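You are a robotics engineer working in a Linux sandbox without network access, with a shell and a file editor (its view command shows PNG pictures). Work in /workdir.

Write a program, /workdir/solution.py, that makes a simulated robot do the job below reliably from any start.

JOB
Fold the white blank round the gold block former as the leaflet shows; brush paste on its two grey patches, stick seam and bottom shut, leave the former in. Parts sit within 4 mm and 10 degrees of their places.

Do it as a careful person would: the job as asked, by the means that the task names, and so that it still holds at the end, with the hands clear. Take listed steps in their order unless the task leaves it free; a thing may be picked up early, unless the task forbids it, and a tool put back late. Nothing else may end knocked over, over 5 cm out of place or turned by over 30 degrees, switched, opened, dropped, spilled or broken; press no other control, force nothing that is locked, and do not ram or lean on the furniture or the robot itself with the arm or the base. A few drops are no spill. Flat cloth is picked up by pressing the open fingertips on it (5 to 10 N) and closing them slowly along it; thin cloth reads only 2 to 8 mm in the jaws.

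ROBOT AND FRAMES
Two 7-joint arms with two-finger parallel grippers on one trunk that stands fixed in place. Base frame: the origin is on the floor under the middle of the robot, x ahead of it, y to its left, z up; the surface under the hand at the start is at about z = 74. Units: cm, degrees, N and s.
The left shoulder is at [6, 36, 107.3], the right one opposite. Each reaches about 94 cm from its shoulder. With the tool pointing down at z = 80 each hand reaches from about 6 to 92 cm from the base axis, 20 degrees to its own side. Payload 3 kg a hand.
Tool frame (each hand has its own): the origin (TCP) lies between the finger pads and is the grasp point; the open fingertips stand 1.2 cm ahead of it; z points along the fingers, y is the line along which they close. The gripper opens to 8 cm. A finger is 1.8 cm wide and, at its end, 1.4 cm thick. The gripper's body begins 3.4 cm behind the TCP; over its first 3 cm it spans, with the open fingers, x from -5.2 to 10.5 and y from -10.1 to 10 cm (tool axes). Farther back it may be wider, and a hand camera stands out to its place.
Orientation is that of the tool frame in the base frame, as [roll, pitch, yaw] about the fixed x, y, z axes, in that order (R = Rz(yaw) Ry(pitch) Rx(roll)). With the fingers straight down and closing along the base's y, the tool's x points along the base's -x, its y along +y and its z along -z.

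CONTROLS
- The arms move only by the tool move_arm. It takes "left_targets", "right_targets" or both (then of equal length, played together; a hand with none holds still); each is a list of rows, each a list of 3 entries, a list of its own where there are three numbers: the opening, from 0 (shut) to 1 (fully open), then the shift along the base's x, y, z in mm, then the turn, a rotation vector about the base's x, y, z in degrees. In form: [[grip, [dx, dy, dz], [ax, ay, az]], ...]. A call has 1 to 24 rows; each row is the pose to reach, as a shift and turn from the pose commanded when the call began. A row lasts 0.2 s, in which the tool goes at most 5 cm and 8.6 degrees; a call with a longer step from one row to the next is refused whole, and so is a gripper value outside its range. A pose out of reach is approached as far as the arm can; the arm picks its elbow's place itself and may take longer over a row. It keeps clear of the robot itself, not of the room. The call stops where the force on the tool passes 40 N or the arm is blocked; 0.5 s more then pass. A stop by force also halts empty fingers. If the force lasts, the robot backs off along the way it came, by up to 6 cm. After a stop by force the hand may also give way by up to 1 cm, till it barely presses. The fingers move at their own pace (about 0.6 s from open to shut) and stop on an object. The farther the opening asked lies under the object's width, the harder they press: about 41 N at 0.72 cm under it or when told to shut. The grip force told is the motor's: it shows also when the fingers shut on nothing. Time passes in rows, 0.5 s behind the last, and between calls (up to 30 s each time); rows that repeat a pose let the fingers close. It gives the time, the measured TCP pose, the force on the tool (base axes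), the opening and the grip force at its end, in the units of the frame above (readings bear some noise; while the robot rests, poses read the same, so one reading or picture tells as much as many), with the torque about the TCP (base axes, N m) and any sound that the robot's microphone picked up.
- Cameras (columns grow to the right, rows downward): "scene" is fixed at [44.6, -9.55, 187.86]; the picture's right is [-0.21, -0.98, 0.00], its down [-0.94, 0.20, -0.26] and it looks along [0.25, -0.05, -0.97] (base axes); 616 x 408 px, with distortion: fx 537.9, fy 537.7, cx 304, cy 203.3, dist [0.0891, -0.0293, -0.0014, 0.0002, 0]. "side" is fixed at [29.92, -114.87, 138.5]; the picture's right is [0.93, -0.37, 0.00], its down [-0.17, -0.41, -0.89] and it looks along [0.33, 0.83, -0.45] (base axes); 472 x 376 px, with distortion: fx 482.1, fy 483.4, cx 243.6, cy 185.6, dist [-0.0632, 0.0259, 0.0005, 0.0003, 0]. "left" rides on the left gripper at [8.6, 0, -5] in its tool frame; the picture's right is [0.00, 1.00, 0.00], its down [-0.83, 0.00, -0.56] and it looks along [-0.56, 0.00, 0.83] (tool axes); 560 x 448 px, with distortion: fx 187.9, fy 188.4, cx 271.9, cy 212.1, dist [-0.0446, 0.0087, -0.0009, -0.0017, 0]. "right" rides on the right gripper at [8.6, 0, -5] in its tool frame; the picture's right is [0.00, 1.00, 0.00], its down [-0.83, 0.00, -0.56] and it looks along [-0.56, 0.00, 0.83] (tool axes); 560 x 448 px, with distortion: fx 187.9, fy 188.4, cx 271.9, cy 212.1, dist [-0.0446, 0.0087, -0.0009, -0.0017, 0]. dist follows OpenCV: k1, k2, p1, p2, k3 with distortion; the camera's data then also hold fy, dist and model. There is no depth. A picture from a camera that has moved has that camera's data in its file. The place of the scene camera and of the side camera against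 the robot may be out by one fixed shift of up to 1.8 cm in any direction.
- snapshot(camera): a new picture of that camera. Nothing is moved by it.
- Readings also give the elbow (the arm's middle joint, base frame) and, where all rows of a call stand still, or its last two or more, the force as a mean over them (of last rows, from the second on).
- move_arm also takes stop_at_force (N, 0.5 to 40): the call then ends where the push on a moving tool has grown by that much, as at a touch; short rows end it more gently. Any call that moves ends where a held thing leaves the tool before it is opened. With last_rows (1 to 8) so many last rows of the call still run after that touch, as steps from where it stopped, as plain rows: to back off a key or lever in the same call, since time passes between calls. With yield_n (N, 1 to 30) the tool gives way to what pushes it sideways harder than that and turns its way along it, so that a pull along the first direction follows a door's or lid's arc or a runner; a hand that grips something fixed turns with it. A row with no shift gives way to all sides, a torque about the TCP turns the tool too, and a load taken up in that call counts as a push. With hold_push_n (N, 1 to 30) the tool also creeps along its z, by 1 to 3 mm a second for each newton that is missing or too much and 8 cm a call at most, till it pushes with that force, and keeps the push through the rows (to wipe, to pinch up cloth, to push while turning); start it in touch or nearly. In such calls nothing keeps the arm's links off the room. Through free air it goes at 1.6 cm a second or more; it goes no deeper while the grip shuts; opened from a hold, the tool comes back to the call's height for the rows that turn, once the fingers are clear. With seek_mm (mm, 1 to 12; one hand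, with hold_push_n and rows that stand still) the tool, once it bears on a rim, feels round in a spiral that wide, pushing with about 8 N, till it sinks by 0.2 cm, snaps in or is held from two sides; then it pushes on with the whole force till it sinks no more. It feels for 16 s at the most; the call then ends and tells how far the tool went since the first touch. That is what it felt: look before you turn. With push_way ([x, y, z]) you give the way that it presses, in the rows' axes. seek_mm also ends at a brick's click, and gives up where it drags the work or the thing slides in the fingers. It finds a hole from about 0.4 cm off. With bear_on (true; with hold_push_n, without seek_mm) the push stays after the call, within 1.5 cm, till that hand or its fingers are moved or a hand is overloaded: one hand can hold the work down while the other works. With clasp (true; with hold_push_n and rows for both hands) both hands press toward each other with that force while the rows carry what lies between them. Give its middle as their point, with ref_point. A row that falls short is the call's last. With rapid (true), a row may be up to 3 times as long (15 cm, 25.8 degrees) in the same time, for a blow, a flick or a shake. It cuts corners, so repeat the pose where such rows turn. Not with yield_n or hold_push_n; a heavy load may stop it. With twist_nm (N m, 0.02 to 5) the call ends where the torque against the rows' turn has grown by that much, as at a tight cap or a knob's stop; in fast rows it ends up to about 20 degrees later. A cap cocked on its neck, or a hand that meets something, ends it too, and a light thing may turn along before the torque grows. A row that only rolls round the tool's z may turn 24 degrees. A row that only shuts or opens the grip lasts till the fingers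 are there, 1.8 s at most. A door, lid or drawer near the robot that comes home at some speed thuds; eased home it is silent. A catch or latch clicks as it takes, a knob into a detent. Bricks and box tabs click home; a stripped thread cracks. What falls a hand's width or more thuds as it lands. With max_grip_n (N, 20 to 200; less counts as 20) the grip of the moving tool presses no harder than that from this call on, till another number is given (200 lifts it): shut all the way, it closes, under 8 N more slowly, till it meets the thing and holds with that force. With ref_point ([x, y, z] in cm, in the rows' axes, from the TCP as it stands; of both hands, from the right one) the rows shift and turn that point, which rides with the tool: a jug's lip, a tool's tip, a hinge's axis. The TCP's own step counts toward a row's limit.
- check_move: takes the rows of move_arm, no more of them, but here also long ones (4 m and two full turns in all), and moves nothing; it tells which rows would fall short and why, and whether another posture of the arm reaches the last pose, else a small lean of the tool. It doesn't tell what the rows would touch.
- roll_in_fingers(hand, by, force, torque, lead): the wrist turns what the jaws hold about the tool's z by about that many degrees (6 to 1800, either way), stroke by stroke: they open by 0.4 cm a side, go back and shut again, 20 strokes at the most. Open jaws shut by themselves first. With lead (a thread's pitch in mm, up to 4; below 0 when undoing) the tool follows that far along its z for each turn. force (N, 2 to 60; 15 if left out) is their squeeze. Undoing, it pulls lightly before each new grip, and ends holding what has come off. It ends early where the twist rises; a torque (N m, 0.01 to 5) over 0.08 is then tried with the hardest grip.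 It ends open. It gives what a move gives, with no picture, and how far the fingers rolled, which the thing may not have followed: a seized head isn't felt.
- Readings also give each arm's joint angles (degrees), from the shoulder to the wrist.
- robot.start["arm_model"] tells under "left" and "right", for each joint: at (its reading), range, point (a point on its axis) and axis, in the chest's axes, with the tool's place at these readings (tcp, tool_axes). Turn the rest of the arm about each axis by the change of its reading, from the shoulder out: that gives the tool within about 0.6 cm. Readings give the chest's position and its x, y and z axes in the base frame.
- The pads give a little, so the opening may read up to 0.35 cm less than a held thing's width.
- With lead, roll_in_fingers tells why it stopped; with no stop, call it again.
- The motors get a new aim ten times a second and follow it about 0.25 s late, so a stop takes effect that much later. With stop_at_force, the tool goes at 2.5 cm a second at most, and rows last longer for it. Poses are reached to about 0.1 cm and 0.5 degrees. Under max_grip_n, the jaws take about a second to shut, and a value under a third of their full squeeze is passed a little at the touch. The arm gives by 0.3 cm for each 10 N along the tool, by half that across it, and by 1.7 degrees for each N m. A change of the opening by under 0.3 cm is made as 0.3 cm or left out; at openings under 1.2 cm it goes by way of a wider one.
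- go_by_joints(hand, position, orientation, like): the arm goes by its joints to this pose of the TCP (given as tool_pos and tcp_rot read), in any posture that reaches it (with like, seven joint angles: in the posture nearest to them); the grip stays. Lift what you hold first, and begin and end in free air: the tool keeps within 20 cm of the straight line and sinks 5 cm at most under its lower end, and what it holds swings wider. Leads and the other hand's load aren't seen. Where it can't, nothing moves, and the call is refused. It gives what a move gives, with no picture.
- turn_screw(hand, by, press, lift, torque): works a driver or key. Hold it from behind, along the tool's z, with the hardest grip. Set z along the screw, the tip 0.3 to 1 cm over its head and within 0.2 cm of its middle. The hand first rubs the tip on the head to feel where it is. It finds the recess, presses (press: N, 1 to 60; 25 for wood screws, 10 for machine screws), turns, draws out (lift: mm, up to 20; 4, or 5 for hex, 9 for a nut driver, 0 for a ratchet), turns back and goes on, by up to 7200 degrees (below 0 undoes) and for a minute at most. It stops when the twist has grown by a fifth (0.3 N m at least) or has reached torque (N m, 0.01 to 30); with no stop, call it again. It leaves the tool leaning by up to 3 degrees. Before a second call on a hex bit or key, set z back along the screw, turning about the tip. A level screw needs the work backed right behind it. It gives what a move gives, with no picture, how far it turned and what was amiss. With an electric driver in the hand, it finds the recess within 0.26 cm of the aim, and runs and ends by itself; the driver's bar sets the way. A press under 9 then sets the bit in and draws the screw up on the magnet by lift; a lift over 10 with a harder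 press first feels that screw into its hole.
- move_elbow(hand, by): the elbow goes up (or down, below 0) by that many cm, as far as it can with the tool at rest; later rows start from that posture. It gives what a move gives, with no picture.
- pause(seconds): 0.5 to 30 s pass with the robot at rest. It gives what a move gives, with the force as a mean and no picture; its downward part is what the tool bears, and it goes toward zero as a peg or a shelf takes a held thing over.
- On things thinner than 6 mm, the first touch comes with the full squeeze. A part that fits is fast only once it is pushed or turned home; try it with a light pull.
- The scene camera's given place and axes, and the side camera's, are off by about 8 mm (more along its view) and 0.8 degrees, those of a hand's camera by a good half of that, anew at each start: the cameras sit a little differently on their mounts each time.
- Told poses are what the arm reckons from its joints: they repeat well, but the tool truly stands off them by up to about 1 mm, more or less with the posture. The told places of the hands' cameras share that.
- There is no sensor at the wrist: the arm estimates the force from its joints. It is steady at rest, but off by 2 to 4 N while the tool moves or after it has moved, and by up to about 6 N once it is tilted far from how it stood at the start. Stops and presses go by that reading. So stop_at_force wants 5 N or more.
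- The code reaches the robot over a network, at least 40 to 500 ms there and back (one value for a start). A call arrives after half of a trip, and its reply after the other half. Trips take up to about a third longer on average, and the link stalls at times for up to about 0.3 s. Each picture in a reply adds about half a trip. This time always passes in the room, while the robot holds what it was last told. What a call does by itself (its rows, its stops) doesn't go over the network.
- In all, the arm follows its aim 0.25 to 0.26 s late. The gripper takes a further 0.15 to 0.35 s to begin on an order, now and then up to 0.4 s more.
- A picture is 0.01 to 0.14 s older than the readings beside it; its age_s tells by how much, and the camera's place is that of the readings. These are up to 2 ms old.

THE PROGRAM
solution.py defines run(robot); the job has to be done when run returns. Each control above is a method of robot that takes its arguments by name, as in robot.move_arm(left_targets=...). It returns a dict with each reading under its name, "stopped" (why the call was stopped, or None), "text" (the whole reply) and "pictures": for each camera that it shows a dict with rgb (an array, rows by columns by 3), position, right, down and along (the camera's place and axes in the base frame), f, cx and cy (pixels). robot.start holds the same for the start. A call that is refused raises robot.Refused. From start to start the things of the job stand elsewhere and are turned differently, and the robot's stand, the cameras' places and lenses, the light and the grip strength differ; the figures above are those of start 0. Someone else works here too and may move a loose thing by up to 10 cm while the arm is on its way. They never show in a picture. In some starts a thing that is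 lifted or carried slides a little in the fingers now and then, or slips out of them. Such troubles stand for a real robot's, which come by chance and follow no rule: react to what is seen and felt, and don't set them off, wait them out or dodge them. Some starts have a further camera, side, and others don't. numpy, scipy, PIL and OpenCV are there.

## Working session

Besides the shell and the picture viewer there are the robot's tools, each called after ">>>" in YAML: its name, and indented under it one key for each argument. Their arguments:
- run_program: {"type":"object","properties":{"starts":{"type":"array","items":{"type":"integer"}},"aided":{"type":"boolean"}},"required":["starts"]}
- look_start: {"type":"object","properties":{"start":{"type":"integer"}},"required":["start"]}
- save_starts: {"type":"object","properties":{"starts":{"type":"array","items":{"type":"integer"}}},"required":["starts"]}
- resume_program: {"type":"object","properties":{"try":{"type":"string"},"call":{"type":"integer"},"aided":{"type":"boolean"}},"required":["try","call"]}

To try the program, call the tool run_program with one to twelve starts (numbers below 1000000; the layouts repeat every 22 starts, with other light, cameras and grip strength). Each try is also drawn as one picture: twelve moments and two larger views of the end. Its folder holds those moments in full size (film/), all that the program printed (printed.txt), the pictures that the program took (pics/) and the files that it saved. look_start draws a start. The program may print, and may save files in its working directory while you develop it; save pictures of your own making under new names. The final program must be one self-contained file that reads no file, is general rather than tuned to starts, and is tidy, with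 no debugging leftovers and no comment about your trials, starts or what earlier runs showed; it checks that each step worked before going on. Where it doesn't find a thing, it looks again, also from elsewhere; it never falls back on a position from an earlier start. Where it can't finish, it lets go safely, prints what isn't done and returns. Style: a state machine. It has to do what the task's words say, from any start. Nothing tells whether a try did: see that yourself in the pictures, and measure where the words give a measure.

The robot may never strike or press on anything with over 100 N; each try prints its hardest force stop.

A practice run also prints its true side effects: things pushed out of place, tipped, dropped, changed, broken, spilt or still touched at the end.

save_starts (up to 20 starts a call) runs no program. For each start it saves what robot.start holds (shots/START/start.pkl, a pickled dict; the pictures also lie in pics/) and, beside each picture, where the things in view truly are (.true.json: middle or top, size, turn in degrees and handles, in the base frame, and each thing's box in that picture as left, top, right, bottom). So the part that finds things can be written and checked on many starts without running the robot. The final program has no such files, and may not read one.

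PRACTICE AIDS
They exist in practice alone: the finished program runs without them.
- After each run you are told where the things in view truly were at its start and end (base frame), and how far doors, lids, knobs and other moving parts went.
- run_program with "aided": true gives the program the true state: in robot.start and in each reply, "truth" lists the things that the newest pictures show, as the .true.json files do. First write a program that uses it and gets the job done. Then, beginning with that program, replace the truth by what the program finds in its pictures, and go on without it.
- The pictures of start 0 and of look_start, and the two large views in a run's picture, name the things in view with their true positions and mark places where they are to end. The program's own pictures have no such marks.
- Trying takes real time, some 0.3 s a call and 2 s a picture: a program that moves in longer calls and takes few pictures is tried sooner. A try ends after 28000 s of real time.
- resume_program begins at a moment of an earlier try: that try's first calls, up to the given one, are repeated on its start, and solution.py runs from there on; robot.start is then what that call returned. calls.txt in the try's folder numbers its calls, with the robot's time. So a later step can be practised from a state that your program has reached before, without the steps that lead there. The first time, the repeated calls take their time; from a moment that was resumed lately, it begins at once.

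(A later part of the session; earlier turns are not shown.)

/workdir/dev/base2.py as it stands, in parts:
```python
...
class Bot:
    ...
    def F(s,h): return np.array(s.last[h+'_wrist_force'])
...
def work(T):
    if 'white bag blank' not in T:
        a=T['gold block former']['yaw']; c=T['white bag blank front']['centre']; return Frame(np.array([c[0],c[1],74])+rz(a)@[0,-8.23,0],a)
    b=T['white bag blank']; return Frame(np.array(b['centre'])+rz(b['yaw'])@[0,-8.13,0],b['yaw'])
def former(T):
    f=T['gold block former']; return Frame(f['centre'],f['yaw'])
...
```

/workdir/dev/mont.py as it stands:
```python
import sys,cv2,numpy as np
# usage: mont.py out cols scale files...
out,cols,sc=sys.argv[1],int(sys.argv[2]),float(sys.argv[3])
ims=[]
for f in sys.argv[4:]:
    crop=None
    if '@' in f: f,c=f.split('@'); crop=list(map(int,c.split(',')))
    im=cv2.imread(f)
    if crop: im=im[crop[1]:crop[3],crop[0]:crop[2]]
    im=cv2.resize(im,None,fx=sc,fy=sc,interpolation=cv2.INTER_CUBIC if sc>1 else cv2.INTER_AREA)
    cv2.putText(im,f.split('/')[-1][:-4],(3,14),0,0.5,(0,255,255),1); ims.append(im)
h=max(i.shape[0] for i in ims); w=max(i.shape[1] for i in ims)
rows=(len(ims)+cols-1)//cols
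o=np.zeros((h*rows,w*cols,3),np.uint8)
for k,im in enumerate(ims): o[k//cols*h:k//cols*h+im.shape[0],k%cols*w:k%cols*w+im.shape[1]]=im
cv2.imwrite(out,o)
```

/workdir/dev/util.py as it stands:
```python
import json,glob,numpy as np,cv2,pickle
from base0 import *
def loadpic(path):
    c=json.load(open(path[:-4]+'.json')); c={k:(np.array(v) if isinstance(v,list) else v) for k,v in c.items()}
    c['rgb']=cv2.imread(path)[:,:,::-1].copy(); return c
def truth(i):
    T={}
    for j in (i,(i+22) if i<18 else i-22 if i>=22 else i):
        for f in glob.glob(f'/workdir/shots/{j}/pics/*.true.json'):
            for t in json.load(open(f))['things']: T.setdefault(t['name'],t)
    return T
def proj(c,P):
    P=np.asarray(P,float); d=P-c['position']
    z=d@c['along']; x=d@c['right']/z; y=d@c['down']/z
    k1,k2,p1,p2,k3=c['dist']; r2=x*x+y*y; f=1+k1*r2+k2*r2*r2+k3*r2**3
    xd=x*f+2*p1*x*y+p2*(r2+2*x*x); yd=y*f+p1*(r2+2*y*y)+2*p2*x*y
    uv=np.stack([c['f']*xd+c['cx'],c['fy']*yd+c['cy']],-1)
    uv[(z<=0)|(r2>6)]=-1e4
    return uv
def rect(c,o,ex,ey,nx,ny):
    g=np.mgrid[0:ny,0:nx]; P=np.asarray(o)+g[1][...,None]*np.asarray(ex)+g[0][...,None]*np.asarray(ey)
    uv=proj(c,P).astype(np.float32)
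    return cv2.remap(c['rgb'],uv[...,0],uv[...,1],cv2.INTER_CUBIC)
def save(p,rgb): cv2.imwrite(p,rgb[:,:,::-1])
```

>>> run_program:
  starts: [0,1,2,3,4,5,7,8,9,10,12,13]
  aided: true

```text
start 0: the program ran to its end; ended at 42 s after 24 calls; force stops 0; side effects: none; picture: runs/026_start0/film.png
truly, at the start (base frame, cm): white bag blank middle [67.2, -24.6, 74.0], turned -131.0 degrees; gold block former middle [81.4, 3.1, 76.6], turned -22.0 degrees; white bag blank inner bottom flap middle [49.8, -29.9, 76.0], turned to 21.5 degrees (shut 90.0, open 0.0); white bag blank front middle [57.1, -36.4, 75.4], turned to 8.1 degrees (shut 90.0, open 0.0); top board middle [65.8, 54.2, 75.1], turned -90.0 degrees; white bag blank right tuck middle [55.2, -24.4, 74.8], turned to 24.0 degrees (shut 90.0, open 0.0); white bag blank right side middle [62.2, -30.6, 74.2], turned to 3.6 degrees (shut 90.0, open 0.0); white bag blank outer bottom flap middle [59.7, -18.2, 74.9], turned to 25.5 degrees (shut 90.0, open 0.0); white bag blank left tuck middle [65.2, -12.9, 75.2], turned to 24.0 degrees (shut 90.0, open 0.0); white bag blank left side middle [72.3, -18.9, 74.6], turned to 11.0 degrees (shut 90.0, open 0.0); press bed middle [79.5, 54.2, 83.1], turned -90.0 degrees; press board middle [65.8, 29.2, 74.8], turned -90.0 degrees
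truly, at the end (base frame, cm): white bag blank middle [67.2, -24.6, 74.0], turned -131.0 degrees; gold block former middle [81.4, 3.1, 76.6], turned -22.0 degrees; white bag blank inner bottom flap middle [49.8, -29.9, 76.0], turned to 21.5 degrees (shut 90.0, open 0.0); white bag blank front middle [57.1, -36.4, 75.4], turned to 8.1 degrees (shut 90.0, open 0.0); white bag blank right tuck middle [55.2, -24.4, 74.8], turned to 24.0 degrees (shut 90.0, open 0.0)
truly, parts that move: white bag blank inner bottom flap turns from 90 (shut) to 0 (open) degrees: 21.5 at the start, 21.5 to 21.5 on the way, 21.5 at the end; white bag blank front turns from 90 (shut) to 0 (open) degrees: 8.1 at the start, 8.1 to 8.1 on the way, 8.1 at the end; white bag blank right tuck turns from 90 (shut) to 0 (open) degrees: 24 at the start, 24 to 24 on the way, 24 at the end; white bag blank right side turns from 90 (shut) to 0 (open) degrees: 3.6 at the start, 3.6 to 3.6 on the way, 3.6 at the end; white bag blank outer bottom flap turns from 90 (shut) to 0 (open) degrees: 25.5 at the start, 25.5 to 25.5 on the way, 25.5 at the end; white bag blank left tuck turns from 90 (shut) to 0 (open) degrees: 24 at the start, 24 to 24 on the way, 24 at the end; white bag blank left side turns from 90 (shut) to 0 (open) degrees: 11 at the start, 11 to 11 on the way, 11 at the end; white bag blank seam flap turns from 90 (shut) to 0 (open) degrees: 22 at the start, 22 to 22 on the way, 22 at the end
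elbow [19.59, -35.11, 136.99]
elbow [27.78, -35.31, 131.6]

start 1: the program ran to its end; ended at 37 s after 24 calls; force stops 0; side effects: none; picture: runs/026_start1/film.png
truly, at the start (base frame, cm): white bag blank middle [60.0, -7.2, 74.0], turned 97.0 degrees; gold block former middle [48.8, 24.0, 76.6], turned 59.0 degrees; paste pot brush middle [53.1, -34.7, 80.8], turned -69.0 degrees; paste pot middle [53.1, -34.7, 77.1], turned -69.0 degrees; white bag blank seam flap middle [60.9, -18.7, 75.9], turned to 22.0 degrees (shut 90.0, open 0.0); white bag blank left side middle [60.8, -14.8, 74.6], turned to 11.0 degrees (shut 90.0, open 0.0); white bag blank front middle [58.0, 8.2, 75.4], turned to 8.1 degrees (shut 90.0, open 0.0); blue banded bundle middle [64.5, 41.2, 75.1], turned -90.0 degrees; white bag blank left tuck middle [70.0, -13.6, 75.2], turned to 24.0 degrees (shut 90.0, open 0.0); white bag blank inner bottom flap middle [67.6, 9.3, 76.0], turned to 21.5 degrees (shut 90.0, open 0.0); wing nut middle [74.6, 38.9, 76.0], turned 0.0 degrees; press board middle [50.8, 49.2, 74.8], turned -90.0 degrees; white bag blank outer bottom flap middle [69.7, -6.0, 74.9], turned to 25.5 degrees (shut 90.0, open 0.0); red banded bundle middle [64.5, 49.2, 75.1], turned -90.0 degrees; medium former middle [74.2, -57.5, 94.9], turned -90.0 degrees; white bag blank right side middle [58.9, 0.6, 74.2], turned to 3.6 degrees (shut 90.0, open 0.0)
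truly, at the end (base frame, cm): white bag blank middle [60.0, -7.2, 74.0], turned 97.0 degrees; gold block former middle [48.8, 24.0, 76.6], turned 59.0 degrees; paste pot brush middle [53.1, -34.7, 80.8], turned -69.0 degrees; press board middle [50.8, 49.2, 74.8], turned -90.0 degrees; paste pot middle [53.1, -34.7, 77.1], turned -69.0 degrees; red banded bundle middle [64.5, 49.2, 75.1], turned -90.0 degrees
truly, parts that move: white bag blank seam flap turns from 90 (shut) to 0 (open) degrees: 22 at the start, 22 to 22 on the way, 22 at the end; white bag blank left side turns from 90 (shut) to 0 (open) degrees: 11 at the start, 11 to 11 on the way, 11 at the end; white bag blank front turns from 90 (shut) to 0 (open) degrees: 8.1 at the start, 8.1 to 8.1 on the way, 8.1 at the end; white bag blank left tuck turns from 90 (shut) to 0 (open) degrees: 24 at the start, 24 to 24 on the way, 24 at the end; white bag blank inner bottom flap turns from 90 (shut) to 0 (open) degrees: 21.5 at the start, 21.5 to 21.5 on the way, 21.5 at the end; white bag blank outer bottom flap turns from 90 (shut) to 0 (open) degrees: 25.5 at the start, 25.5 to 25.5 on the way, 25.5 at the end; white bag blank right side turns from 90 (shut) to 0 (open) degrees: 3.6 at the start, 3.6 to 3.6 on the way, 3.6 at the end; white bag blank right tuck turns from 90 (shut) to 0 (open) degrees: 24 at the start, 24 to 24 on the way, 24 at the end
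elbow [23.4, -30.28, 134.29]
elbow [5.39, -32.82, 139.79]

start 2: the program ran to its end; ended at 39 s after 24 calls; force stops 0; side effects: none; picture: runs/026_start2/film.png
truly, at the start (base frame, cm): white bag blank middle [68.5, -21.2, 74.0], turned -113.0 degrees; gold block former middle [73.0, 1.2, 76.6], turned 95.0 degrees; white bag blank inner bottom flap middle [53.6, -31.5, 76.0], turned to 21.5 degrees (shut 90.0, open 0.0); white bag blank front middle [62.5, -35.4, 75.4], turned to 8.1 degrees (shut 90.0, open 0.0); white bag blank right tuck middle [57.0, -24.6, 74.8], turned to 24.0 degrees (shut 90.0, open 0.0); white bag blank right side middle [65.6, -28.4, 74.2], turned to 3.6 degrees (shut 90.0, open 0.0); white bag blank outer bottom flap middle [59.5, -17.3, 74.9], turned to 25.5 degrees (shut 90.0, open 0.0); white bag blank left tuck middle [63.0, -10.6, 75.2], turned to 24.0 degrees (shut 90.0, open 0.0); paste pot brush middle [80.3, -48.9, 80.8], turned -96.0 degrees; press board middle [65.8, 34.2, 74.8], turned -90.0 degrees; paste pot middle [80.3, -48.9, 77.1], turned -96.0 degrees; white bag blank left side middle [71.7, -14.2, 74.6], turned to 11.0 degrees (shut 90.0, open 0.0); white bag blank seam flap middle [73.5, -10.7, 75.9], turned to 22.0 degrees (shut 90.0, open 0.0); blue banded bundle middle [79.5, 26.2, 75.1], turned -90.0 degrees
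truly, at the end (base frame, cm): white bag blank middle [68.5, -21.2, 74.0], turned -113.0 degrees; gold block former middle [73.0, 1.2, 76.6], turned 95.0 degrees; white bag blank inner bottom flap middle [53.6, -31.5, 76.0], turned to 21.5 degrees (shut 90.0, open 0.0); white bag blank right tuck middle [57.0, -24.6, 74.8], turned to 24.0 degrees (shut 90.0, open 0.0); white bag blank front middle [62.5, -35.4, 75.4], turned to 8.1 degrees (shut 90.0, open 0.0)
truly, parts that move: white bag blank inner bottom flap turns from 90 (shut) to 0 (open) degrees: 21.5 at the start, 21.5 to 21.5 on the way, 21.5 at the end; white bag blank front turns from 90 (shut) to 0 (open) degrees: 8.1 at the start, 8.1 to 8.1 on the way, 8.1 at the end; white bag blank right tuck turns from 90 (shut) to 0 (open) degrees: 24 at the start, 24 to 24 on the way, 24 at the end; white bag blank right side turns from 90 (shut) to 0 (open) degrees: 3.6 at the start, 3.6 to 3.6 on the way, 3.6 at the end; white bag blank outer bottom flap turns from 90 (shut) to 0 (open) degrees: 25.5 at the start, 25.5 to 25.5 on the way, 25.5 at the end; white bag blank left tuck turns from 90 (shut) to 0 (open) degrees: 24 at the start, 24 to 24 on the way, 24 at the end; white bag blank left side turns from 90 (shut) to 0 (open) degrees: 11 at the start, 11 to 11 on the way, 11 at the end; white bag blank seam flap turns from 90 (shut) to 0 (open) degrees: 22 at the start, 22 to 22 on the way, 22 at the end
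elbow [21.8, -35.01, 135.93]
elbow [28.1, -34.5, 131.31]

start 3: the program ran to its end; ended at 44 s after 24 calls; force stops 0; side effects: none; picture: runs/026_start3/film.png
truly, at the start (base frame, cm): white bag blank middle [75.5, -9.7, 74.0], turned -68.0 degrees; gold block former middle [79.8, 15.1, 76.6], turned 117.0 degrees; white bag blank right tuck middle [69.8, -20.3, 74.8], turned to 24.0 degrees (shut 90.0, open 0.0); white bag blank outer bottom flap middle [66.4, -13.3, 74.9], turned to 25.5 degrees (shut 90.0, open 0.0); white bag blank inner bottom flap middle [72.3, -27.5, 76.0], turned to 21.5 degrees (shut 90.0, open 0.0); paste pot brush middle [74.8, -38.1, 80.8], turned -57.0 degrees; white bag blank left tuck middle [64.1, -6.1, 75.2], turned to 24.0 degrees (shut 90.0, open 0.0); paste pot middle [74.8, -38.1, 77.1], turned -57.0 degrees; white bag blank right side middle [78.5, -16.9, 74.2], turned to 3.6 degrees (shut 90.0, open 0.0); white bag blank front middle [81.3, -24.0, 75.4], turned to 8.1 degrees (shut 90.0, open 0.0); white bag blank left side middle [72.7, -2.5, 74.6], turned to 11.0 degrees (shut 90.0, open 0.0); white bag blank seam flap middle [71.6, 1.2, 75.9], turned to 22.0 degrees (shut 90.0, open 0.0); press board middle [70.8, 44.2, 74.8], turned -90.0 degrees
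truly, at the end (base frame, cm): white bag blank middle [75.5, -9.7, 74.0], turned -68.0 degrees; gold block former middle [79.8, 15.1, 76.6], turned 117.0 degrees
truly, parts that move: white bag blank right tuck turns from 90 (shut) to 0 (open) degrees: 24 at the start, 24 to 24 on the way, 24 at the end; white bag blank outer bottom flap turns from 90 (shut) to 0 (open) degrees: 25.5 at the start, 25.5 to 25.5 on the way, 25.5 at the end; white bag blank inner bottom flap turns from 90 (shut) to 0 (open) degrees: 21.5 at the start, 21.5 to 21.5 on the way, 21.5 at the end; white bag blank left tuck turns from 90 (shut) to 0 (open) degrees: 24 at the start, 24 to 24 on the way, 24 at the end; white bag blank right side turns from 90 (shut) to 0 (open) degrees: 3.6 at the start, 3.6 to 3.6 on the way, 3.6 at the end; white bag blank front turns from 90 (shut) to 0 (open) degrees: 8.1 at the start, 8.1 to 8.1 on the way, 8.1 at the end; white bag blank left side turns from 90 (shut) to 0 (open) degrees: 11 at the start, 11 to 11 on the way, 11 at the end; white bag blank seam flap turns from 90 (shut) to 0 (open) degrees: 22 at the start, 22 to 22 on the way, 22 at the end
elbow [30.61, -32.19, 128.41]
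elbow [24.0, -32.39, 134.3]

start 4: the program ran to its end; ended at 52 s after 24 calls; force stops 0; side effects: none; picture: runs/026_start4/film.png
truly, at the start (base frame, cm): white bag blank middle [74.0, -14.8, 74.0], turned -110.0 degrees; gold block former middle [87.0, 7.8, 76.6], turned 93.0 degrees; white bag blank inner bottom flap middle [59.7, -26.0, 76.0], turned to 21.5 degrees (shut 90.0, open 0.0); white bag blank front middle [68.8, -29.3, 75.4], turned to 8.1 degrees (shut 90.0, open 0.0); white bag blank right tuck middle [62.7, -18.9, 74.8], turned to 24.0 degrees (shut 90.0, open 0.0); white bag blank right side middle [71.5, -22.2, 74.2], turned to 3.6 degrees (shut 90.0, open 0.0); white bag blank outer bottom flap middle [64.7, -11.5, 74.9], turned to 25.5 degrees (shut 90.0, open 0.0); paste pot brush middle [75.1, -49.6, 80.8], turned -74.0 degrees; white bag blank left tuck middle [67.8, -4.5, 75.2], turned to 24.0 degrees (shut 90.0, open 0.0); press board middle [70.8, 34.2, 74.8], turned -90.0 degrees; paste pot middle [75.1, -49.6, 77.1], turned -74.0 degrees; white bag blank seam flap middle [78.3, -4.0, 75.9], turned to 22.0 degrees (shut 90.0, open 0.0); blue banded bundle middle [84.5, 26.2, 75.1], turned -90.0 degrees; white bag blank left side middle [76.7, -7.6, 74.6], turned to 11.0 degrees (shut 90.0, open 0.0); red banded bundle middle [84.5, 34.2, 75.1], turned -90.0 degrees
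truly, at the end (base frame, cm): white bag blank middle [74.0, -14.8, 74.0], turned -110.0 degrees; gold block former middle [87.0, 7.8, 76.6], turned 93.0 degrees; white bag blank inner bottom flap middle [59.7, -26.0, 76.0], turned to 21.5 degrees (shut 90.0, open 0.0)
truly, parts that move: white bag blank inner bottom flap turns from 90 (shut) to 0 (open) degrees: 21.5 at the start, 21.5 to 21.5 on the way, 21.5 at the end; white bag blank front turns from 90 (shut) to 0 (open) degrees: 8.1 at the start, 8.1 to 8.1 on the way, 8.1 at the end; white bag blank right tuck turns from 90 (shut) to 0 (open) degrees: 24 at the start, 24 to 24 on the way, 24 at the end; white bag blank right side turns from 90 (shut) to 0 (open) degrees: 3.6 at the start, 3.6 to 3.6 on the way, 3.6 at the end; white bag blank outer bottom flap turns from 90 (shut) to 0 (open) degrees: 25.5 at the start, 25.5 to 25.5 on the way, 25.5 at the end; white bag blank left tuck turns from 90 (shut) to 0 (open) degrees: 24 at the start, 24 to 24 on the way, 24 at the end; white bag blank seam flap turns from 90 (shut) to 0 (open) degrees: 22 at the start, 22 to 22 on the way, 22 at the end; white bag blank left side turns from 90 (shut) to 0 (open) degrees: 11 at the start, 11 to 11 on the way, 11 at the end
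elbow [27.88, -34.31, 131.5]
elbow [23.79, -35.8, 134.71]

start 5: the program ran to its end; ended at 47 s after 24 calls; force stops 0; side effects: none; picture: runs/026_start5/film.png
truly, at the start (base frame, cm): white bag blank middle [72.8, -30.0, 74.0], turned 158.0 degrees; gold block former middle [81.5, 6.8, 76.6], turned -157.0 degrees; paste pot brush middle [61.1, -48.0, 80.8], turned -104.0 degrees; paste pot middle [61.1, -48.0, 77.1], turned -104.0 degrees; blue banded bundle middle [79.5, 26.2, 75.1], turned -90.0 degrees; press board middle [65.8, 34.2, 74.8], turned -90.0 degrees; white bag blank front middle [58.4, -24.3, 75.4], turned to 8.1 degrees (shut 90.0, open 0.0); red banded bundle middle [79.5, 34.2, 75.1], turned -90.0 degrees; white bag blank right side middle [65.5, -27.2, 74.2], turned to 3.6 degrees (shut 90.0, open 0.0); wing nut middle [89.6, 23.9, 76.0], turned 0.0 degrees; white bag blank inner bottom flap middle [62.1, -15.4, 76.0], turned to 21.5 degrees (shut 90.0, open 0.0); wing nut middle [89.6, 30.9, 76.0], turned 0.0 degrees; white bag blank right tuck middle [69.0, -18.6, 74.8], turned to 24.0 degrees (shut 90.0, open 0.0); green banded bundle middle [79.5, 42.2, 75.1], turned -90.0 degrees; parts rail middle [89.6, 33.7, 75.2], turned -90.0 degrees; washer middle [89.6, 37.7, 75.9], turned -90.0 degrees
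truly, at the end (base frame, cm): white bag blank middle [72.8, -30.0, 74.0], turned 158.0 degrees; gold block former middle [81.5, 6.8, 76.6], turned -157.0 degrees; paste pot brush middle [61.1, -48.0, 80.8], turned -104.0 degrees; paste pot middle [61.1, -48.0, 77.1], turned -104.0 degrees; white bag blank front middle [58.4, -24.3, 75.4], turned to 8.1 degrees (shut 90.0, open 0.0)
truly, parts that move: white bag blank front turns from 90 (shut) to 0 (open) degrees: 8.1 at the start, 8.1 to 8.1 on the way, 8.1 at the end; white bag blank right side turns from 90 (shut) to 0 (open) degrees: 3.6 at the start, 3.6 to 3.6 on the way, 3.6 at the end; white bag blank inner bottom flap turns from 90 (shut) to 0 (open) degrees: 21.5 at the start, 21.5 to 21.5 on the way, 21.5 at the end; white bag blank right tuck turns from 90 (shut) to 0 (open) degrees: 24 at the start, 24 to 24 on the way, 24 at the end; white bag blank outer bottom flap turns from 90 (shut) to 0 (open) degrees: 25.5 at the start, 25.5 to 25.5 on the way, 25.5 at the end; white bag blank left side turns from 90 (shut) to 0 (open) degrees: 11 at the start, 11 to 11 on the way, 11 at the end; white bag blank left tuck turns from 90 (shut) to 0 (open) degrees: 24 at the start, 24 to 24 on the way, 24 at the end; white bag blank seam flap turns from 90 (shut) to 0 (open) degrees: 22 at the start, 22 to 22 on the way, 22 at the end
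elbow [24.51, -36.41, 134.2]
elbow [12.0, -35.71, 139.4]

start 7: the program ran to its end; ended at 38 s after 24 calls; force stops 0; side effects: none; picture: runs/026_start7/film.png
truly, at the start (base frame, cm): white bag blank middle [64.8, -5.6, 74.0], turned -100.0 degrees; gold block former middle [61.9, 23.2, 76.6], turned -103.0 degrees; white bag blank front middle [62.1, -20.8, 75.4], turned to 8.1 degrees (shut 90.0, open 0.0); paste pot brush middle [85.4, -28.5, 80.8], turned -87.0 degrees; white bag blank right side middle [63.6, -13.3, 74.2], turned to 3.6 degrees (shut 90.0, open 0.0); white bag blank left tuck middle [57.1, 3.5, 75.2], turned to 24.0 degrees (shut 90.0, open 0.0); white bag blank inner bottom flap middle [52.6, -19.0, 76.0], turned to 21.5 degrees (shut 90.0, open 0.0); white bag blank seam flap middle [67.3, 5.7, 75.9], turned to 22.0 degrees (shut 90.0, open 0.0); white bag blank right tuck middle [54.4, -11.6, 74.8], turned to 24.0 degrees (shut 90.0, open 0.0); paste pot middle [85.4, -28.5, 77.1], turned -87.0 degrees; white bag blank outer bottom flap middle [55.1, -3.9, 74.9], turned to 25.5 degrees (shut 90.0, open 0.0); white bag blank left side middle [66.3, 1.9, 74.6], turned to 11.0 degrees (shut 90.0, open 0.0); press board middle [65.8, 49.2, 74.8], turned -90.0 degrees; blue banded bundle middle [79.5, 41.2, 75.1], turned -90.0 degrees; leaflet middle [97.9, 1.7, 87.3], turned -104.0 degrees
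truly, at the end (base frame, cm): white bag blank middle [64.8, -5.6, 74.0], turned -100.0 degrees; gold block former middle [61.9, 23.2, 76.6], turned -103.0 degrees; white bag blank inner bottom flap middle [52.6, -19.0, 76.0], turned to 21.5 degrees (shut 90.0, open 0.0)
truly, parts that move: white bag blank front turns from 90 (shut) to 0 (open) degrees: 8.1 at the start, 8.1 to 8.1 on the way, 8.1 at the end; white bag blank right side turns from 90 (shut) to 0 (open) degrees: 3.6 at the start, 3.6 to 3.6 on the way, 3.6 at the end; white bag blank left tuck turns from 90 (shut) to 0 (open) degrees: 24 at the start, 24 to 24 on the way, 24 at the end; white bag blank inner bottom flap turns from 90 (shut) to 0 (open) degrees: 21.5 at the start, 21.5 to 21.5 on the way, 21.5 at the end; white bag blank seam flap turns from 90 (shut) to 0 (open) degrees: 22 at the start, 22 to 22 on the way, 22 at the end; white bag blank right tuck turns from 90 (shut) to 0 (open) degrees: 24 at the start, 24 to 24 on the way, 24 at the end; white bag blank outer bottom flap turns from 90 (shut) to 0 (open) degrees: 25.5 at the start, 25.5 to 25.5 on the way, 25.5 at the end; white bag blank left side turns from 90 (shut) to 0 (open) degrees: 11 at the start, 11 to 11 on the way, 11 at the end
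elbow [22.89, -31.31, 134.79]
elbow [28.8, -28.5, 129.5]

start 8: the program ran to its end; ended at 38 s after 24 calls; force stops 0; side effects: none; picture: runs/026_start8/film.png
truly, at the start (base frame, cm): white bag blank middle [65.6, -19.4, 74.0], turned -175.0 degrees; gold block former middle [62.4, 17.7, 76.6], turned 99.0 degrees; blue banded bundle middle [69.5, 31.2, 75.1], turned -90.0 degrees; red banded bundle middle [69.5, 39.2, 75.1], turned -90.0 degrees; wing nut middle [79.6, 28.9, 76.0], turned 0.0 degrees; press board middle [55.8, 39.2, 74.8], turned -90.0 degrees; white bag blank front middle [50.1, -20.7, 75.4], turned to 8.1 degrees (shut 90.0, open 0.0); wing nut middle [79.6, 35.9, 76.0], turned 0.0 degrees; parts rail middle [79.6, 38.7, 75.2], turned -90.0 degrees; green banded bundle middle [69.5, 47.2, 75.1], turned -90.0 degrees; white bag blank right side middle [57.8, -20.2, 74.2], turned to 3.6 degrees (shut 90.0, open 0.0); white bag blank inner bottom flap middle [49.5, -11.0, 76.0], turned to 21.5 degrees (shut 90.0, open 0.0); washer middle [79.6, 42.7, 75.9], turned -90.0 degrees; paste pot brush middle [69.9, -44.7, 80.8], turned -116.0 degrees; white bag blank right tuck middle [57.2, -10.9, 74.8], turned to 24.0 degrees (shut 90.0, open 0.0); washer middle [79.6, 48.7, 75.9], turned -90.0 degrees
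truly, at the end (base frame, cm): white bag blank middle [65.6, -19.4, 74.0], turned -175.0 degrees; gold block former middle [62.4, 17.7, 76.6], turned 99.0 degrees; press board middle [55.8, 39.2, 74.8], turned -90.0 degrees; white bag blank front middle [50.1, -20.7, 75.4], turned to 8.1 degrees (shut 90.0, open 0.0); top board middle [55.8, 64.2, 75.1], turned -90.0 degrees
truly, parts that move: white bag blank front turns from 90 (shut) to 0 (open) degrees: 8.1 at the start, 8.1 to 8.1 on the way, 8.1 at the end; white bag blank right side turns from 90 (shut) to 0 (open) degrees: 3.6 at the start, 3.6 to 3.6 on the way, 3.6 at the end; white bag blank inner bottom flap turns from 90 (shut) to 0 (open) degrees: 21.5 at the start, 21.5 to 21.5 on the way, 21.5 at the end; white bag blank right tuck turns from 90 (shut) to 0 (open) degrees: 24 at the start, 24 to 24 on the way, 24 at the end; white bag blank outer bottom flap turns from 90 (shut) to 0 (open) degrees: 25.5 at the start, 25.5 to 25.5 on the way, 25.5 at the end; white bag blank left side turns from 90 (shut) to 0 (open) degrees: 11 at the start, 11 to 11 on the way, 11 at the end; white bag blank left tuck turns from 90 (shut) to 0 (open) degrees: 24 at the start, 24 to 24 on the way, 24 at the end; white bag blank seam flap turns from 90 (shut) to 0 (open) degrees: 22 at the start, 22 to 22 on the way, 22 at the end
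elbow [19.41, -33.49, 137.0]
elbow [19.79, -35.2, 136.87]

start 9: the program ran to its end; ended at 47 s after 24 calls; force stops 0; side effects: none; picture: runs/026_start9/film.png
truly, at the start (base frame, cm): white bag blank middle [55.8, -16.5, 74.0], turned 56.0 degrees; gold block former middle [56.3, 11.4, 76.6], turned -27.0 degrees; paste pot brush middle [56.6, -37.7, 80.8], turned -104.0 degrees; white bag blank seam flap middle [48.9, -25.8, 75.9], turned to 22.0 degrees (shut 90.0, open 0.0); paste pot middle [56.6, -37.7, 77.1], turned -104.0 degrees; white bag blank left side middle [51.3, -22.8, 74.6], turned to 11.0 degrees (shut 90.0, open 0.0); white bag blank left tuck middle [59.2, -28.0, 75.2], turned to 24.0 degrees (shut 90.0, open 0.0); white bag blank outer bottom flap middle [63.9, -22.0, 74.9], turned to 25.5 degrees (shut 90.0, open 0.0); white bag blank front middle [64.4, -3.7, 75.4], turned to 8.1 degrees (shut 90.0, open 0.0); white bag blank right tuck middle [67.7, -15.3, 74.8], turned to 24.0 degrees (shut 90.0, open 0.0); white bag blank right side middle [60.0, -10.0, 74.2], turned to 3.6 degrees (shut 90.0, open 0.0); blue banded bundle middle [69.5, 31.2, 75.1], turned -90.0 degrees; white bag blank inner bottom flap middle [72.4, -9.2, 76.0], turned to 21.5 degrees (shut 90.0, open 0.0); leaflet middle [83.8, -20.2, 87.3], turned -95.0 degrees; press board middle [55.8, 39.2, 74.8], turned -90.0 degrees; wing nut middle [79.6, 28.9, 76.0], turned 0.0 degrees
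truly, at the end (base frame, cm): white bag blank middle [55.8, -16.5, 74.0], turned 56.0 degrees; gold block former middle [56.3, 11.4, 76.6], turned -27.0 degrees; paste pot brush middle [56.6, -37.7, 80.8], turned -104.0 degrees; white bag blank seam flap middle [48.9, -25.8, 75.9], turned to 22.0 degrees (shut 90.0, open 0.0); paste pot middle [56.6, -37.7, 77.1], turned -104.0 degrees; press board middle [55.8, 39.2, 74.8], turned -90.0 degrees; white bag blank left side middle [51.3, -22.8, 74.6], turned to 11.0 degrees (shut 90.0, open 0.0); top board middle [55.8, 64.2, 75.1], turned -90.0 degrees; white bag blank left tuck middle [59.2, -28.0, 75.2], turned to 24.0 degrees (shut 90.0, open 0.0)
truly, parts that move: white bag blank seam flap turns from 90 (shut) to 0 (open) degrees: 22 at the start, 22 to 22 on the way, 22 at the end; white bag blank left side turns from 90 (shut) to 0 (open) degrees: 11 at the start, 11 to 11 on the way, 11 at the end; white bag blank left tuck turns from 90 (shut) to 0 (open) degrees: 24 at the start, 24 to 24 on the way, 24 at the end; white bag blank outer bottom flap turns from 90 (shut) to 0 (open) degrees: 25.5 at the start, 25.5 to 25.5 on the way, 25.5 at the end; white bag blank front turns from 90 (shut) to 0 (open) degrees: 8.1 at the start, 8.1 to 8.1 on the way, 8.1 at the end; white bag blank right tuck turns from 90 (shut) to 0 (open) degrees: 24 at the start, 24 to 24 on the way, 24 at the end; white bag blank right side turns from 90 (shut) to 0 (open) degrees: 3.6 at the start, 3.6 to 3.6 on the way, 3.6 at the end; white bag blank inner bottom flap turns from 90 (shut) to 0 (open) degrees: 21.5 at the start, 21.5 to 21.5 on the way, 21.5 at the end
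elbow [18.12, -32.41, 137.38]
elbow [8.41, -33.71, 139.78]

start 10: the program ran to its end; ended at 38 s after 24 calls; force stops 0; side effects: none; picture: runs/026_start10/film.png
truly, at the start (base frame, cm): white bag blank middle [69.9, -0.2, 74.0], turned 91.0 degrees; gold block former middle [47.1, 14.0, 76.6], turned -29.0 degrees; white bag blank seam flap middle [69.6, -11.8, 75.9], turned to 22.0 degrees (shut 90.0, open 0.0); white bag blank left side middle [69.9, -7.9, 74.6], turned to 11.0 degrees (shut 90.0, open 0.0); paste pot brush middle [76.5, -31.4, 80.8], turned -116.0 degrees; white bag blank left tuck middle [79.2, -7.6, 75.2], turned to 24.0 degrees (shut 90.0, open 0.0); paste pot middle [76.5, -31.4, 77.1], turned -116.0 degrees; white bag blank front middle [69.5, 15.2, 75.4], turned to 8.1 degrees (shut 90.0, open 0.0); press board middle [55.8, 49.2, 74.8], turned -90.0 degrees; white bag blank right side middle [69.6, 7.6, 74.2], turned to 3.6 degrees (shut 90.0, open 0.0); white bag blank outer bottom flap middle [79.7, 0.0, 74.9], turned to 25.5 degrees (shut 90.0, open 0.0); blue banded bundle middle [69.5, 41.2, 75.1], turned -90.0 degrees; leaflet middle [92.4, -10.5, 87.3], turned -91.0 degrees; white bag blank right tuck middle [78.9, 7.7, 74.8], turned to 24.0 degrees (shut 90.0, open 0.0); red banded bundle middle [69.5, 49.2, 75.1], turned -90.0 degrees; white bag blank inner bottom flap middle [79.2, 15.3, 76.0], turned to 21.5 degrees (shut 90.0, open 0.0)
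truly, at the end (base frame, cm): white bag blank middle [69.9, -0.2, 74.0], turned 91.0 degrees; gold block former middle [47.1, 14.0, 76.6], turned -29.0 degrees; press board middle [55.8, 49.2, 74.8], turned -90.0 degrees
truly, parts that move: white bag blank seam flap turns from 90 (shut) to 0 (open) degrees: 22 at the start, 22 to 22 on the way, 22 at the end; white bag blank left side turns from 90 (shut) to 0 (open) degrees: 11 at the start, 11 to 11 on the way, 11 at the end; white bag blank left tuck turns from 90 (shut) to 0 (open) degrees: 24 at the start, 24 to 24 on the way, 24 at the end; white bag blank front turns from 90 (shut) to 0 (open) degrees: 8.1 at the start, 8.1 to 8.1 on the way, 8.1 at the end; white bag blank right side turns from 90 (shut) to 0 (open) degrees: 3.6 at the start, 3.6 to 3.6 on the way, 3.6 at the end; white bag blank outer bottom flap turns from 90 (shut) to 0 (open) degrees: 25.5 at the start, 25.5 to 25.5 on the way, 25.5 at the end; white bag blank right tuck turns from 90 (shut) to 0 (open) degrees: 24 at the start, 24 to 24 on the way, 24 at the end; white bag blank inner bottom flap turns from 90 (shut) to 0 (open) degrees: 21.5 at the start, 21.5 to 21.5 on the way, 21.5 at the end
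elbow [29.3, -26.89, 128.31]
elbow [25.81, -29.91, 132.51]

start 12: the program ran to its end; ended at 40 s after 24 calls; force stops 0; side effects: none; picture: runs/026_start12/film.png
truly, at the start (base frame, cm): white bag blank middle [68.1, -11.8, 74.0], turned -150.0 degrees; gold block former middle [71.4, 14.0, 76.6], turned -133.0 degrees; white bag blank front middle [54.8, -19.7, 75.4], turned to 8.1 degrees (shut 90.0, open 0.0); white bag blank inner bottom flap middle [50.0, -11.3, 76.0], turned to 21.5 degrees (shut 90.0, open 0.0); white bag blank outer bottom flap middle [63.1, -3.4, 74.9], turned to 25.5 degrees (shut 90.0, open 0.0); white bag blank left tuck middle [70.0, 0.0, 75.2], turned to 24.0 degrees (shut 90.0, open 0.0); white bag blank right tuck middle [56.8, -7.8, 74.8], turned to 24.0 degrees (shut 90.0, open 0.0); white bag blank right side middle [61.5, -15.9, 74.2], turned to 3.6 degrees (shut 90.0, open 0.0); paste pot brush middle [70.5, -39.3, 80.8], turned -115.0 degrees; blue banded bundle middle [74.5, 36.2, 75.1], turned -90.0 degrees; press board middle [60.8, 44.2, 74.8], turned -90.0 degrees; white bag blank left side middle [74.8, -8.0, 74.6], turned to 11.0 degrees (shut 90.0, open 0.0); white bag blank seam flap middle [78.3, -6.4, 75.9], turned to 22.0 degrees (shut 90.0, open 0.0); paste pot middle [70.5, -39.3, 77.1], turned -115.0 degrees; wing nut middle [84.6, 33.9, 76.0], turned 0.0 degrees; red banded bundle middle [74.5, 44.2, 75.1], turned -90.0 degrees
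truly, at the end (base frame, cm): white bag blank middle [68.1, -11.8, 74.0], turned -150.0 degrees; gold block former middle [71.4, 14.0, 76.6], turned -133.0 degrees; press board middle [60.8, 44.2, 74.8], turned -90.0 degrees; white bag blank front middle [54.8, -19.7, 75.4], turned to 8.1 degrees (shut 90.0, open 0.0)
truly, parts that move: white bag blank front turns from 90 (shut) to 0 (open) degrees: 8.1 at the start, 8.1 to 8.1 on the way, 8.1 at the end; white bag blank inner bottom flap turns from 90 (shut) to 0 (open) degrees: 21.5 at the start, 21.5 to 21.5 on the way, 21.5 at the end; white bag blank outer bottom flap turns from 90 (shut) to 0 (open) degrees: 25.5 at the start, 25.5 to 25.5 on the way, 25.5 at the end; white bag blank left tuck turns from 90 (shut) to 0 (open) degrees: 24 at the start, 24 to 24 on the way, 24 at the end; white bag blank right tuck turns from 90 (shut) to 0 (open) degrees: 24 at the start, 24 to 24 on the way, 24 at the end; white bag blank right side turns from 90 (shut) to 0 (open) degrees: 3.6 at the start, 3.6 to 3.6 on the way, 3.6 at the end; white bag blank left side turns from 90 (shut) to 0 (open) degrees: 11 at the start, 11 to 11 on the way, 11 at the end; white bag blank seam flap turns from 90 (shut) to 0 (open) degrees: 22 at the start, 22 to 22 on the way, 22 at the end
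elbow [22.9, -32.43, 135.01]
elbow [20.6, -33.81, 136.39]

start 13: the program ran to its end; ended at 46 s after 24 calls; force stops 0; side effects: none; picture: runs/026_start13/film.png
truly, at the start (base frame, cm): white bag blank middle [59.6, -24.4, 74.0], turned 98.0 degrees; gold block former middle [62.9, 4.1, 76.6], turned 72.0 degrees; paste pot brush middle [53.7, -49.6, 80.8], turned -118.0 degrees; wing nut middle [74.6, 23.9, 76.0], turned 0.0 degrees; white bag blank seam flap middle [60.8, -35.9, 75.9], turned to 22.0 degrees (shut 90.0, open 0.0); white bag blank left side middle [60.6, -32.1, 74.6], turned to 11.0 degrees (shut 90.0, open 0.0); blue banded bundle middle [64.5, 26.2, 75.1], turned -90.0 degrees; white bag blank right side middle [58.3, -16.7, 74.2], turned to 3.6 degrees (shut 90.0, open 0.0); paste pot middle [53.7, -49.6, 77.1], turned -118.0 degrees; white bag blank inner bottom flap middle [66.9, -7.8, 76.0], turned to 21.5 degrees (shut 90.0, open 0.0); wing nut middle [74.6, 30.9, 76.0], turned 0.0 degrees; white bag blank front middle [57.3, -9.1, 75.4], turned to 8.1 degrees (shut 90.0, open 0.0); red banded bundle middle [64.5, 34.2, 75.1], turned -90.0 degrees; white bag blank left tuck middle [69.8, -30.6, 75.2], turned to 24.0 degrees (shut 90.0, open 0.0); white bag blank outer bottom flap middle [69.3, -23.0, 74.9], turned to 25.5 degrees (shut 90.0, open 0.0); parts rail middle [74.6, 33.7, 75.2], turned -90.0 degrees
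truly, at the end (base frame, cm): white bag blank middle [59.6, -24.4, 74.0], turned 98.0 degrees; gold block former middle [62.9, 4.1, 76.6], turned 72.0 degrees; paste pot brush middle [53.7, -49.6, 80.8], turned -118.0 degrees; paste pot middle [53.7, -49.6, 77.1], turned -118.0 degrees; press board middle [50.8, 34.2, 74.8], turned -90.0 degrees; top board middle [50.8, 59.2, 75.1], turned -90.0 degrees; white bag blank seam flap middle [60.8, -35.9, 75.9], turned to 22.0 degrees (shut 90.0, open 0.0); white bag blank left side middle [60.6, -32.1, 74.6], turned to 11.0 degrees (shut 90.0, open 0.0); green banded bundle middle [64.5, 42.2, 75.1], turned -90.0 degrees
truly, parts that move: white bag blank seam flap turns from 90 (shut) to 0 (open) degrees: 22 at the start, 22 to 22 on the way, 22 at the end; white bag blank left side turns from 90 (shut) to 0 (open) degrees: 11 at the start, 11 to 11 on the way, 11 at the end; white bag blank right side turns from 90 (shut) to 0 (open) degrees: 3.6 at the start, 3.6 to 3.6 on the way, 3.6 at the end; white bag blank inner bottom flap turns from 90 (shut) to 0 (open) degrees: 21.5 at the start, 21.5 to 21.5 on the way, 21.5 at the end; white bag blank front turns from 90 (shut) to 0 (open) degrees: 8.1 at the start, 8.1 to 8.1 on the way, 8.1 at the end; white bag blank left tuck turns from 90 (shut) to 0 (open) degrees: 24 at the start, 24 to 24 on the way, 24 at the end; white bag blank outer bottom flap turns from 90 (shut) to 0 (open) degrees: 25.5 at the start, 25.5 to 25.5 on the way, 25.5 at the end; white bag blank right tuck turns from 90 (shut) to 0 (open) degrees: 24 at the start, 24 to 24 on the way, 24 at the end
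elbow [17.51, -33.61, 137.81]
elbow [5.0, -33.3, 139.8]
```

```bash
cd /workdir; ls runs/026_start0/pics runs/026_start0 | tr '\n' ' '; python3 dev/mont.py pics/m1.png 4 0.75 $(ls runs/026_start0/pics/*.png | grep -v 000_ | head -9) runs/026_start7/pics/002_left.png runs/026_start7/pics/003_right.png $(ls runs/026_start7/pics/*right.png | tail -1)
```

```text
runs/026_start0: T.pkl calls.txt film film.png pics printed.txt solution.py  runs/026_start0/pics: 000_left.json 000_left.png 000_right.json 000_right.png 000_scene.json 000_scene.png 000_side.json 000_side.png 002_left.json 002_left.png 003_right.json 003_right.png 007_right.json 007_right.png 009_right.json 009_right.png 013_right.json 013_right.png 017_right.json 017_right.png 021_left.json 021_left.png 023_left.json 023_left.png 027_left.json 027_left.png 030_scene.json 030_scene.png 
```

View /workdir/pics/m1.png

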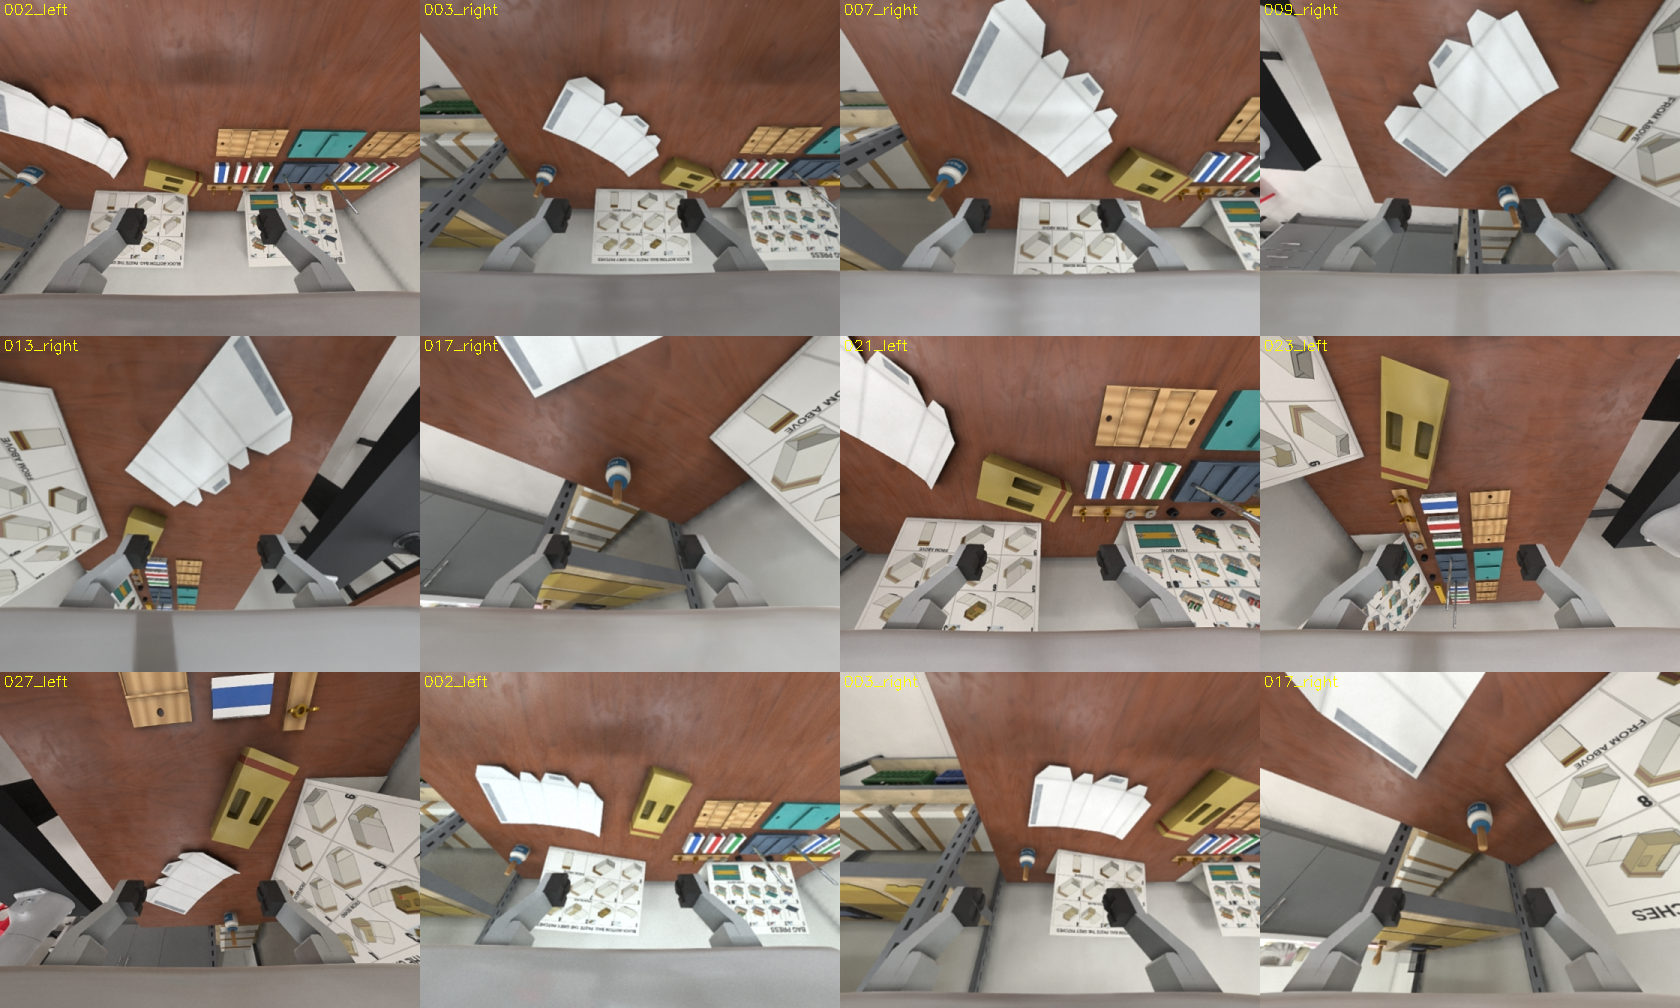

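```bash
cd /workdir; cat > dev/t4.py <<'E'
from util import *
import base2
Fr=base2.Frame
def samp(c,P):
    uv=proj(c,P); ok=(uv[:,0]>0)&(uv[:,0]<559)&(uv[:,1]>0)&(uv[:,1]<255)
    if not ok.any(): return np.full((1,3),np.nan)
    uv=uv[ok].round().astype(int); return cv2.blur(c['rgb'],(3,3))[uv[:,1],uv[:,0]].astype(float)
def f(x):
    m=np.median(x,0); return '%3.0f %5.2f %5.2f|'%(m[1],np.log(m[0]/m[1]),np.log(m[1]/m[2]))
print('G, ln R/G, ln G/B: wood, white, patch, gold, band, lightwood')
for i in (0,1,2,3,4,5,7,8,9,10,12,13):
    T=pickle.load(open(f'runs/026_start{i}/T.pkl','rb')); W=base2.work(T); F=base2.former(T); P=np.array(T['press board']['centre'])
    for n in ('002_left','003_right'):
        c=loadpic(f'runs/026_start{i}/pics/{n}.png')
        g=np.mgrid[-1:1:7j,-1:1:7j].reshape(2,-1).T
        wood=samp(c,np.c_[P[0]-21+g[:,0]*6,P[1]-45+g[:,1]*30,np.full(49,74)])
        print(i,n[4],f(wood),f(samp(c,np.array([W(4*a,8+6*b,0) for a,b in g]))),f(samp(c,np.array([W(19,8+5*b,2.2) for a,b in g]))),f(samp(c,np.array([F(3*a,-6.5+2*b,2.65) for a,b in g]))),f(samp(c,np.array([F(3*a,7.85,2.65) for a,b in g]))),f(samp(c,P+np.c_[g*[3,8],np.ones(49)*.8])),' wood R/G range %.2f %.2f'%tuple(np.percentile(np.log(wood[:,0]/wood[:,1]),[2,98])))
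E
python3 dev/t4.py
```

```text
G, ln R/G, ln G/B: wood, white, patch, gold, band, lightwood
0 l  85  0.42  0.22| 234  0.00  0.01| 193  0.00 -0.01| 160  0.15  0.61|  88  0.47  0.47| 154  0.26  0.42|  wood R/G range 0.01 0.50
0 r  73  0.41  0.23| 228 -0.02  0.00| 157 -0.05 -0.04| 152  0.12  0.58| 133  0.19  0.48| 130  0.24  0.38|  wood R/G range 0.00 0.47
1 l  96  0.38  0.19| 232  0.03  0.05| 164  0.00  0.02| 163  0.16  0.61| 105  0.41  0.14| 157  0.27  0.42|  wood R/G range 0.33 0.43
1 r  98  0.35  0.17| 252 -0.04 -0.00| 177 -0.08 -0.03| 172  0.08  0.55| nan   nan   nan| nan   nan   nan|  wood R/G range 0.25 0.41
2 l  94  0.41  0.21| 254  0.00  0.00| 191 -0.02 -0.01| 185  0.13  0.60| 149  0.27  0.54| 177  0.24  0.40|  wood R/G range 0.29 0.47
2 r  62  0.47  0.30| 196  0.01  0.04| 131 -0.01 -0.01| 133  0.15  0.64|  96  0.36  0.52| 125  0.25  0.45|  wood R/G range 0.33 0.52
3 l  71  0.49  0.29| 211  0.05  0.05| 149  0.04  0.03| 140  0.19  0.65| 101  0.41  0.55| 128  0.31  0.48|  wood R/G range 0.41 0.59
3 r  64  0.49  0.27| 190  0.03  0.03| 121  0.01 -0.01| 130  0.16  0.59| 115  0.27  0.54| 125  0.28  0.42|  wood R/G range 0.41 0.53
4 l  75  0.45  0.29| 232  0.03  0.05| 154  0.00  0.01| nan   nan   nan| 126  0.29  0.57| 149  0.26  0.46|  wood R/G range 0.35 0.55
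4 r  66  0.48  0.32| 204  0.02  0.07| 137 -0.01  0.02| nan   nan   nan|  82  0.43  0.65| 126  0.27  0.47|  wood R/G range 0.37 0.53
5 l  71  0.48  0.26| 209  0.05  0.04| 152  0.03  0.01| 138  0.18  0.65| 106  0.34  0.52| 133  0.29  0.44|  wood R/G range 0.35 0.54
5 r  62  0.50  0.28| 201  0.02  0.03| 141 -0.01 -0.01| 137  0.16  0.62|  90  0.38  0.50| 127  0.29  0.43|  wood R/G range 0.33 0.53
7 l  98  0.34  0.20| 254 -0.01  0.00| 204 -0.07 -0.03| 191  0.09  0.54| 108  0.42  0.43| 184  0.18  0.36|  wood R/G range 0.22 0.44
7 r  83  0.44  0.24| 250 -0.00  0.01| 175 -0.03 -0.02| 171  0.13  0.57| 123  0.33  0.47| 150  0.25  0.42|  wood R/G range 0.29 0.47
8 l  92  0.38  0.24| 237  0.03  0.08| 142  0.00  0.06| 168  0.16  0.69| 114  0.37  0.53| 150  0.27  0.47|  wood R/G range 0.33 0.48
8 r  84  0.40  0.25| 234 -0.02  0.03| 139 -0.04  0.01| 164  0.12  0.65|  78  0.53  0.41| 148  0.22  0.42|  wood R/G range 0.25 0.45
9 l 101  0.33  0.15| 238 -0.01  0.00| 176 -0.03 -0.02| 169  0.12  0.53|  83  0.57  0.34| 163  0.22  0.38|  wood R/G range 0.30 0.41
9 r  84  0.41  0.20| 227  0.01 -0.03| 176  0.00 -0.06| 156  0.15  0.55| 109  0.37  0.44| 133  0.25  0.35|  wood R/G range 0.27 0.50
10 l 106  0.39  0.21| 255  0.00  0.00| 193  0.02  0.01| 172  0.16  0.51|  86  0.57  0.26| 169  0.29  0.42|  wood R/G range 0.29 0.47
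10 r  86  0.42  0.19| 254  0.00  0.02| 188  0.02  0.01| 147  0.16  0.61|  82  0.48  0.42| 140  0.27  0.41|  wood R/G range 0.19 0.48
12 l  80  0.33  0.14| 215 -0.03 -0.01| 145 -0.06 -0.05| 147  0.10  0.60|  81  0.40  0.52| 134  0.20  0.37|  wood R/G range 0.25 0.42
12 r  63  0.31  0.13| 197 -0.11 -0.06| 133 -0.15 -0.11| 130  0.02  0.51| 123  0.06  0.37| 107  0.14  0.32|  wood R/G range 0.19 0.37
13 l  97  0.36  0.18| 244  0.01  0.05| 205  0.00  0.02| 171  0.14  0.66|  76  0.61  0.36| 156  0.26  0.42|  wood R/G range 0.32 0.36
13 r  94  0.53  0.29| 254  0.00  0.11| 178  0.12  0.09| 178  0.27  0.73| 107  0.52  0.58| 135  0.37  0.51|  wood R/G range 0.45 0.59
```

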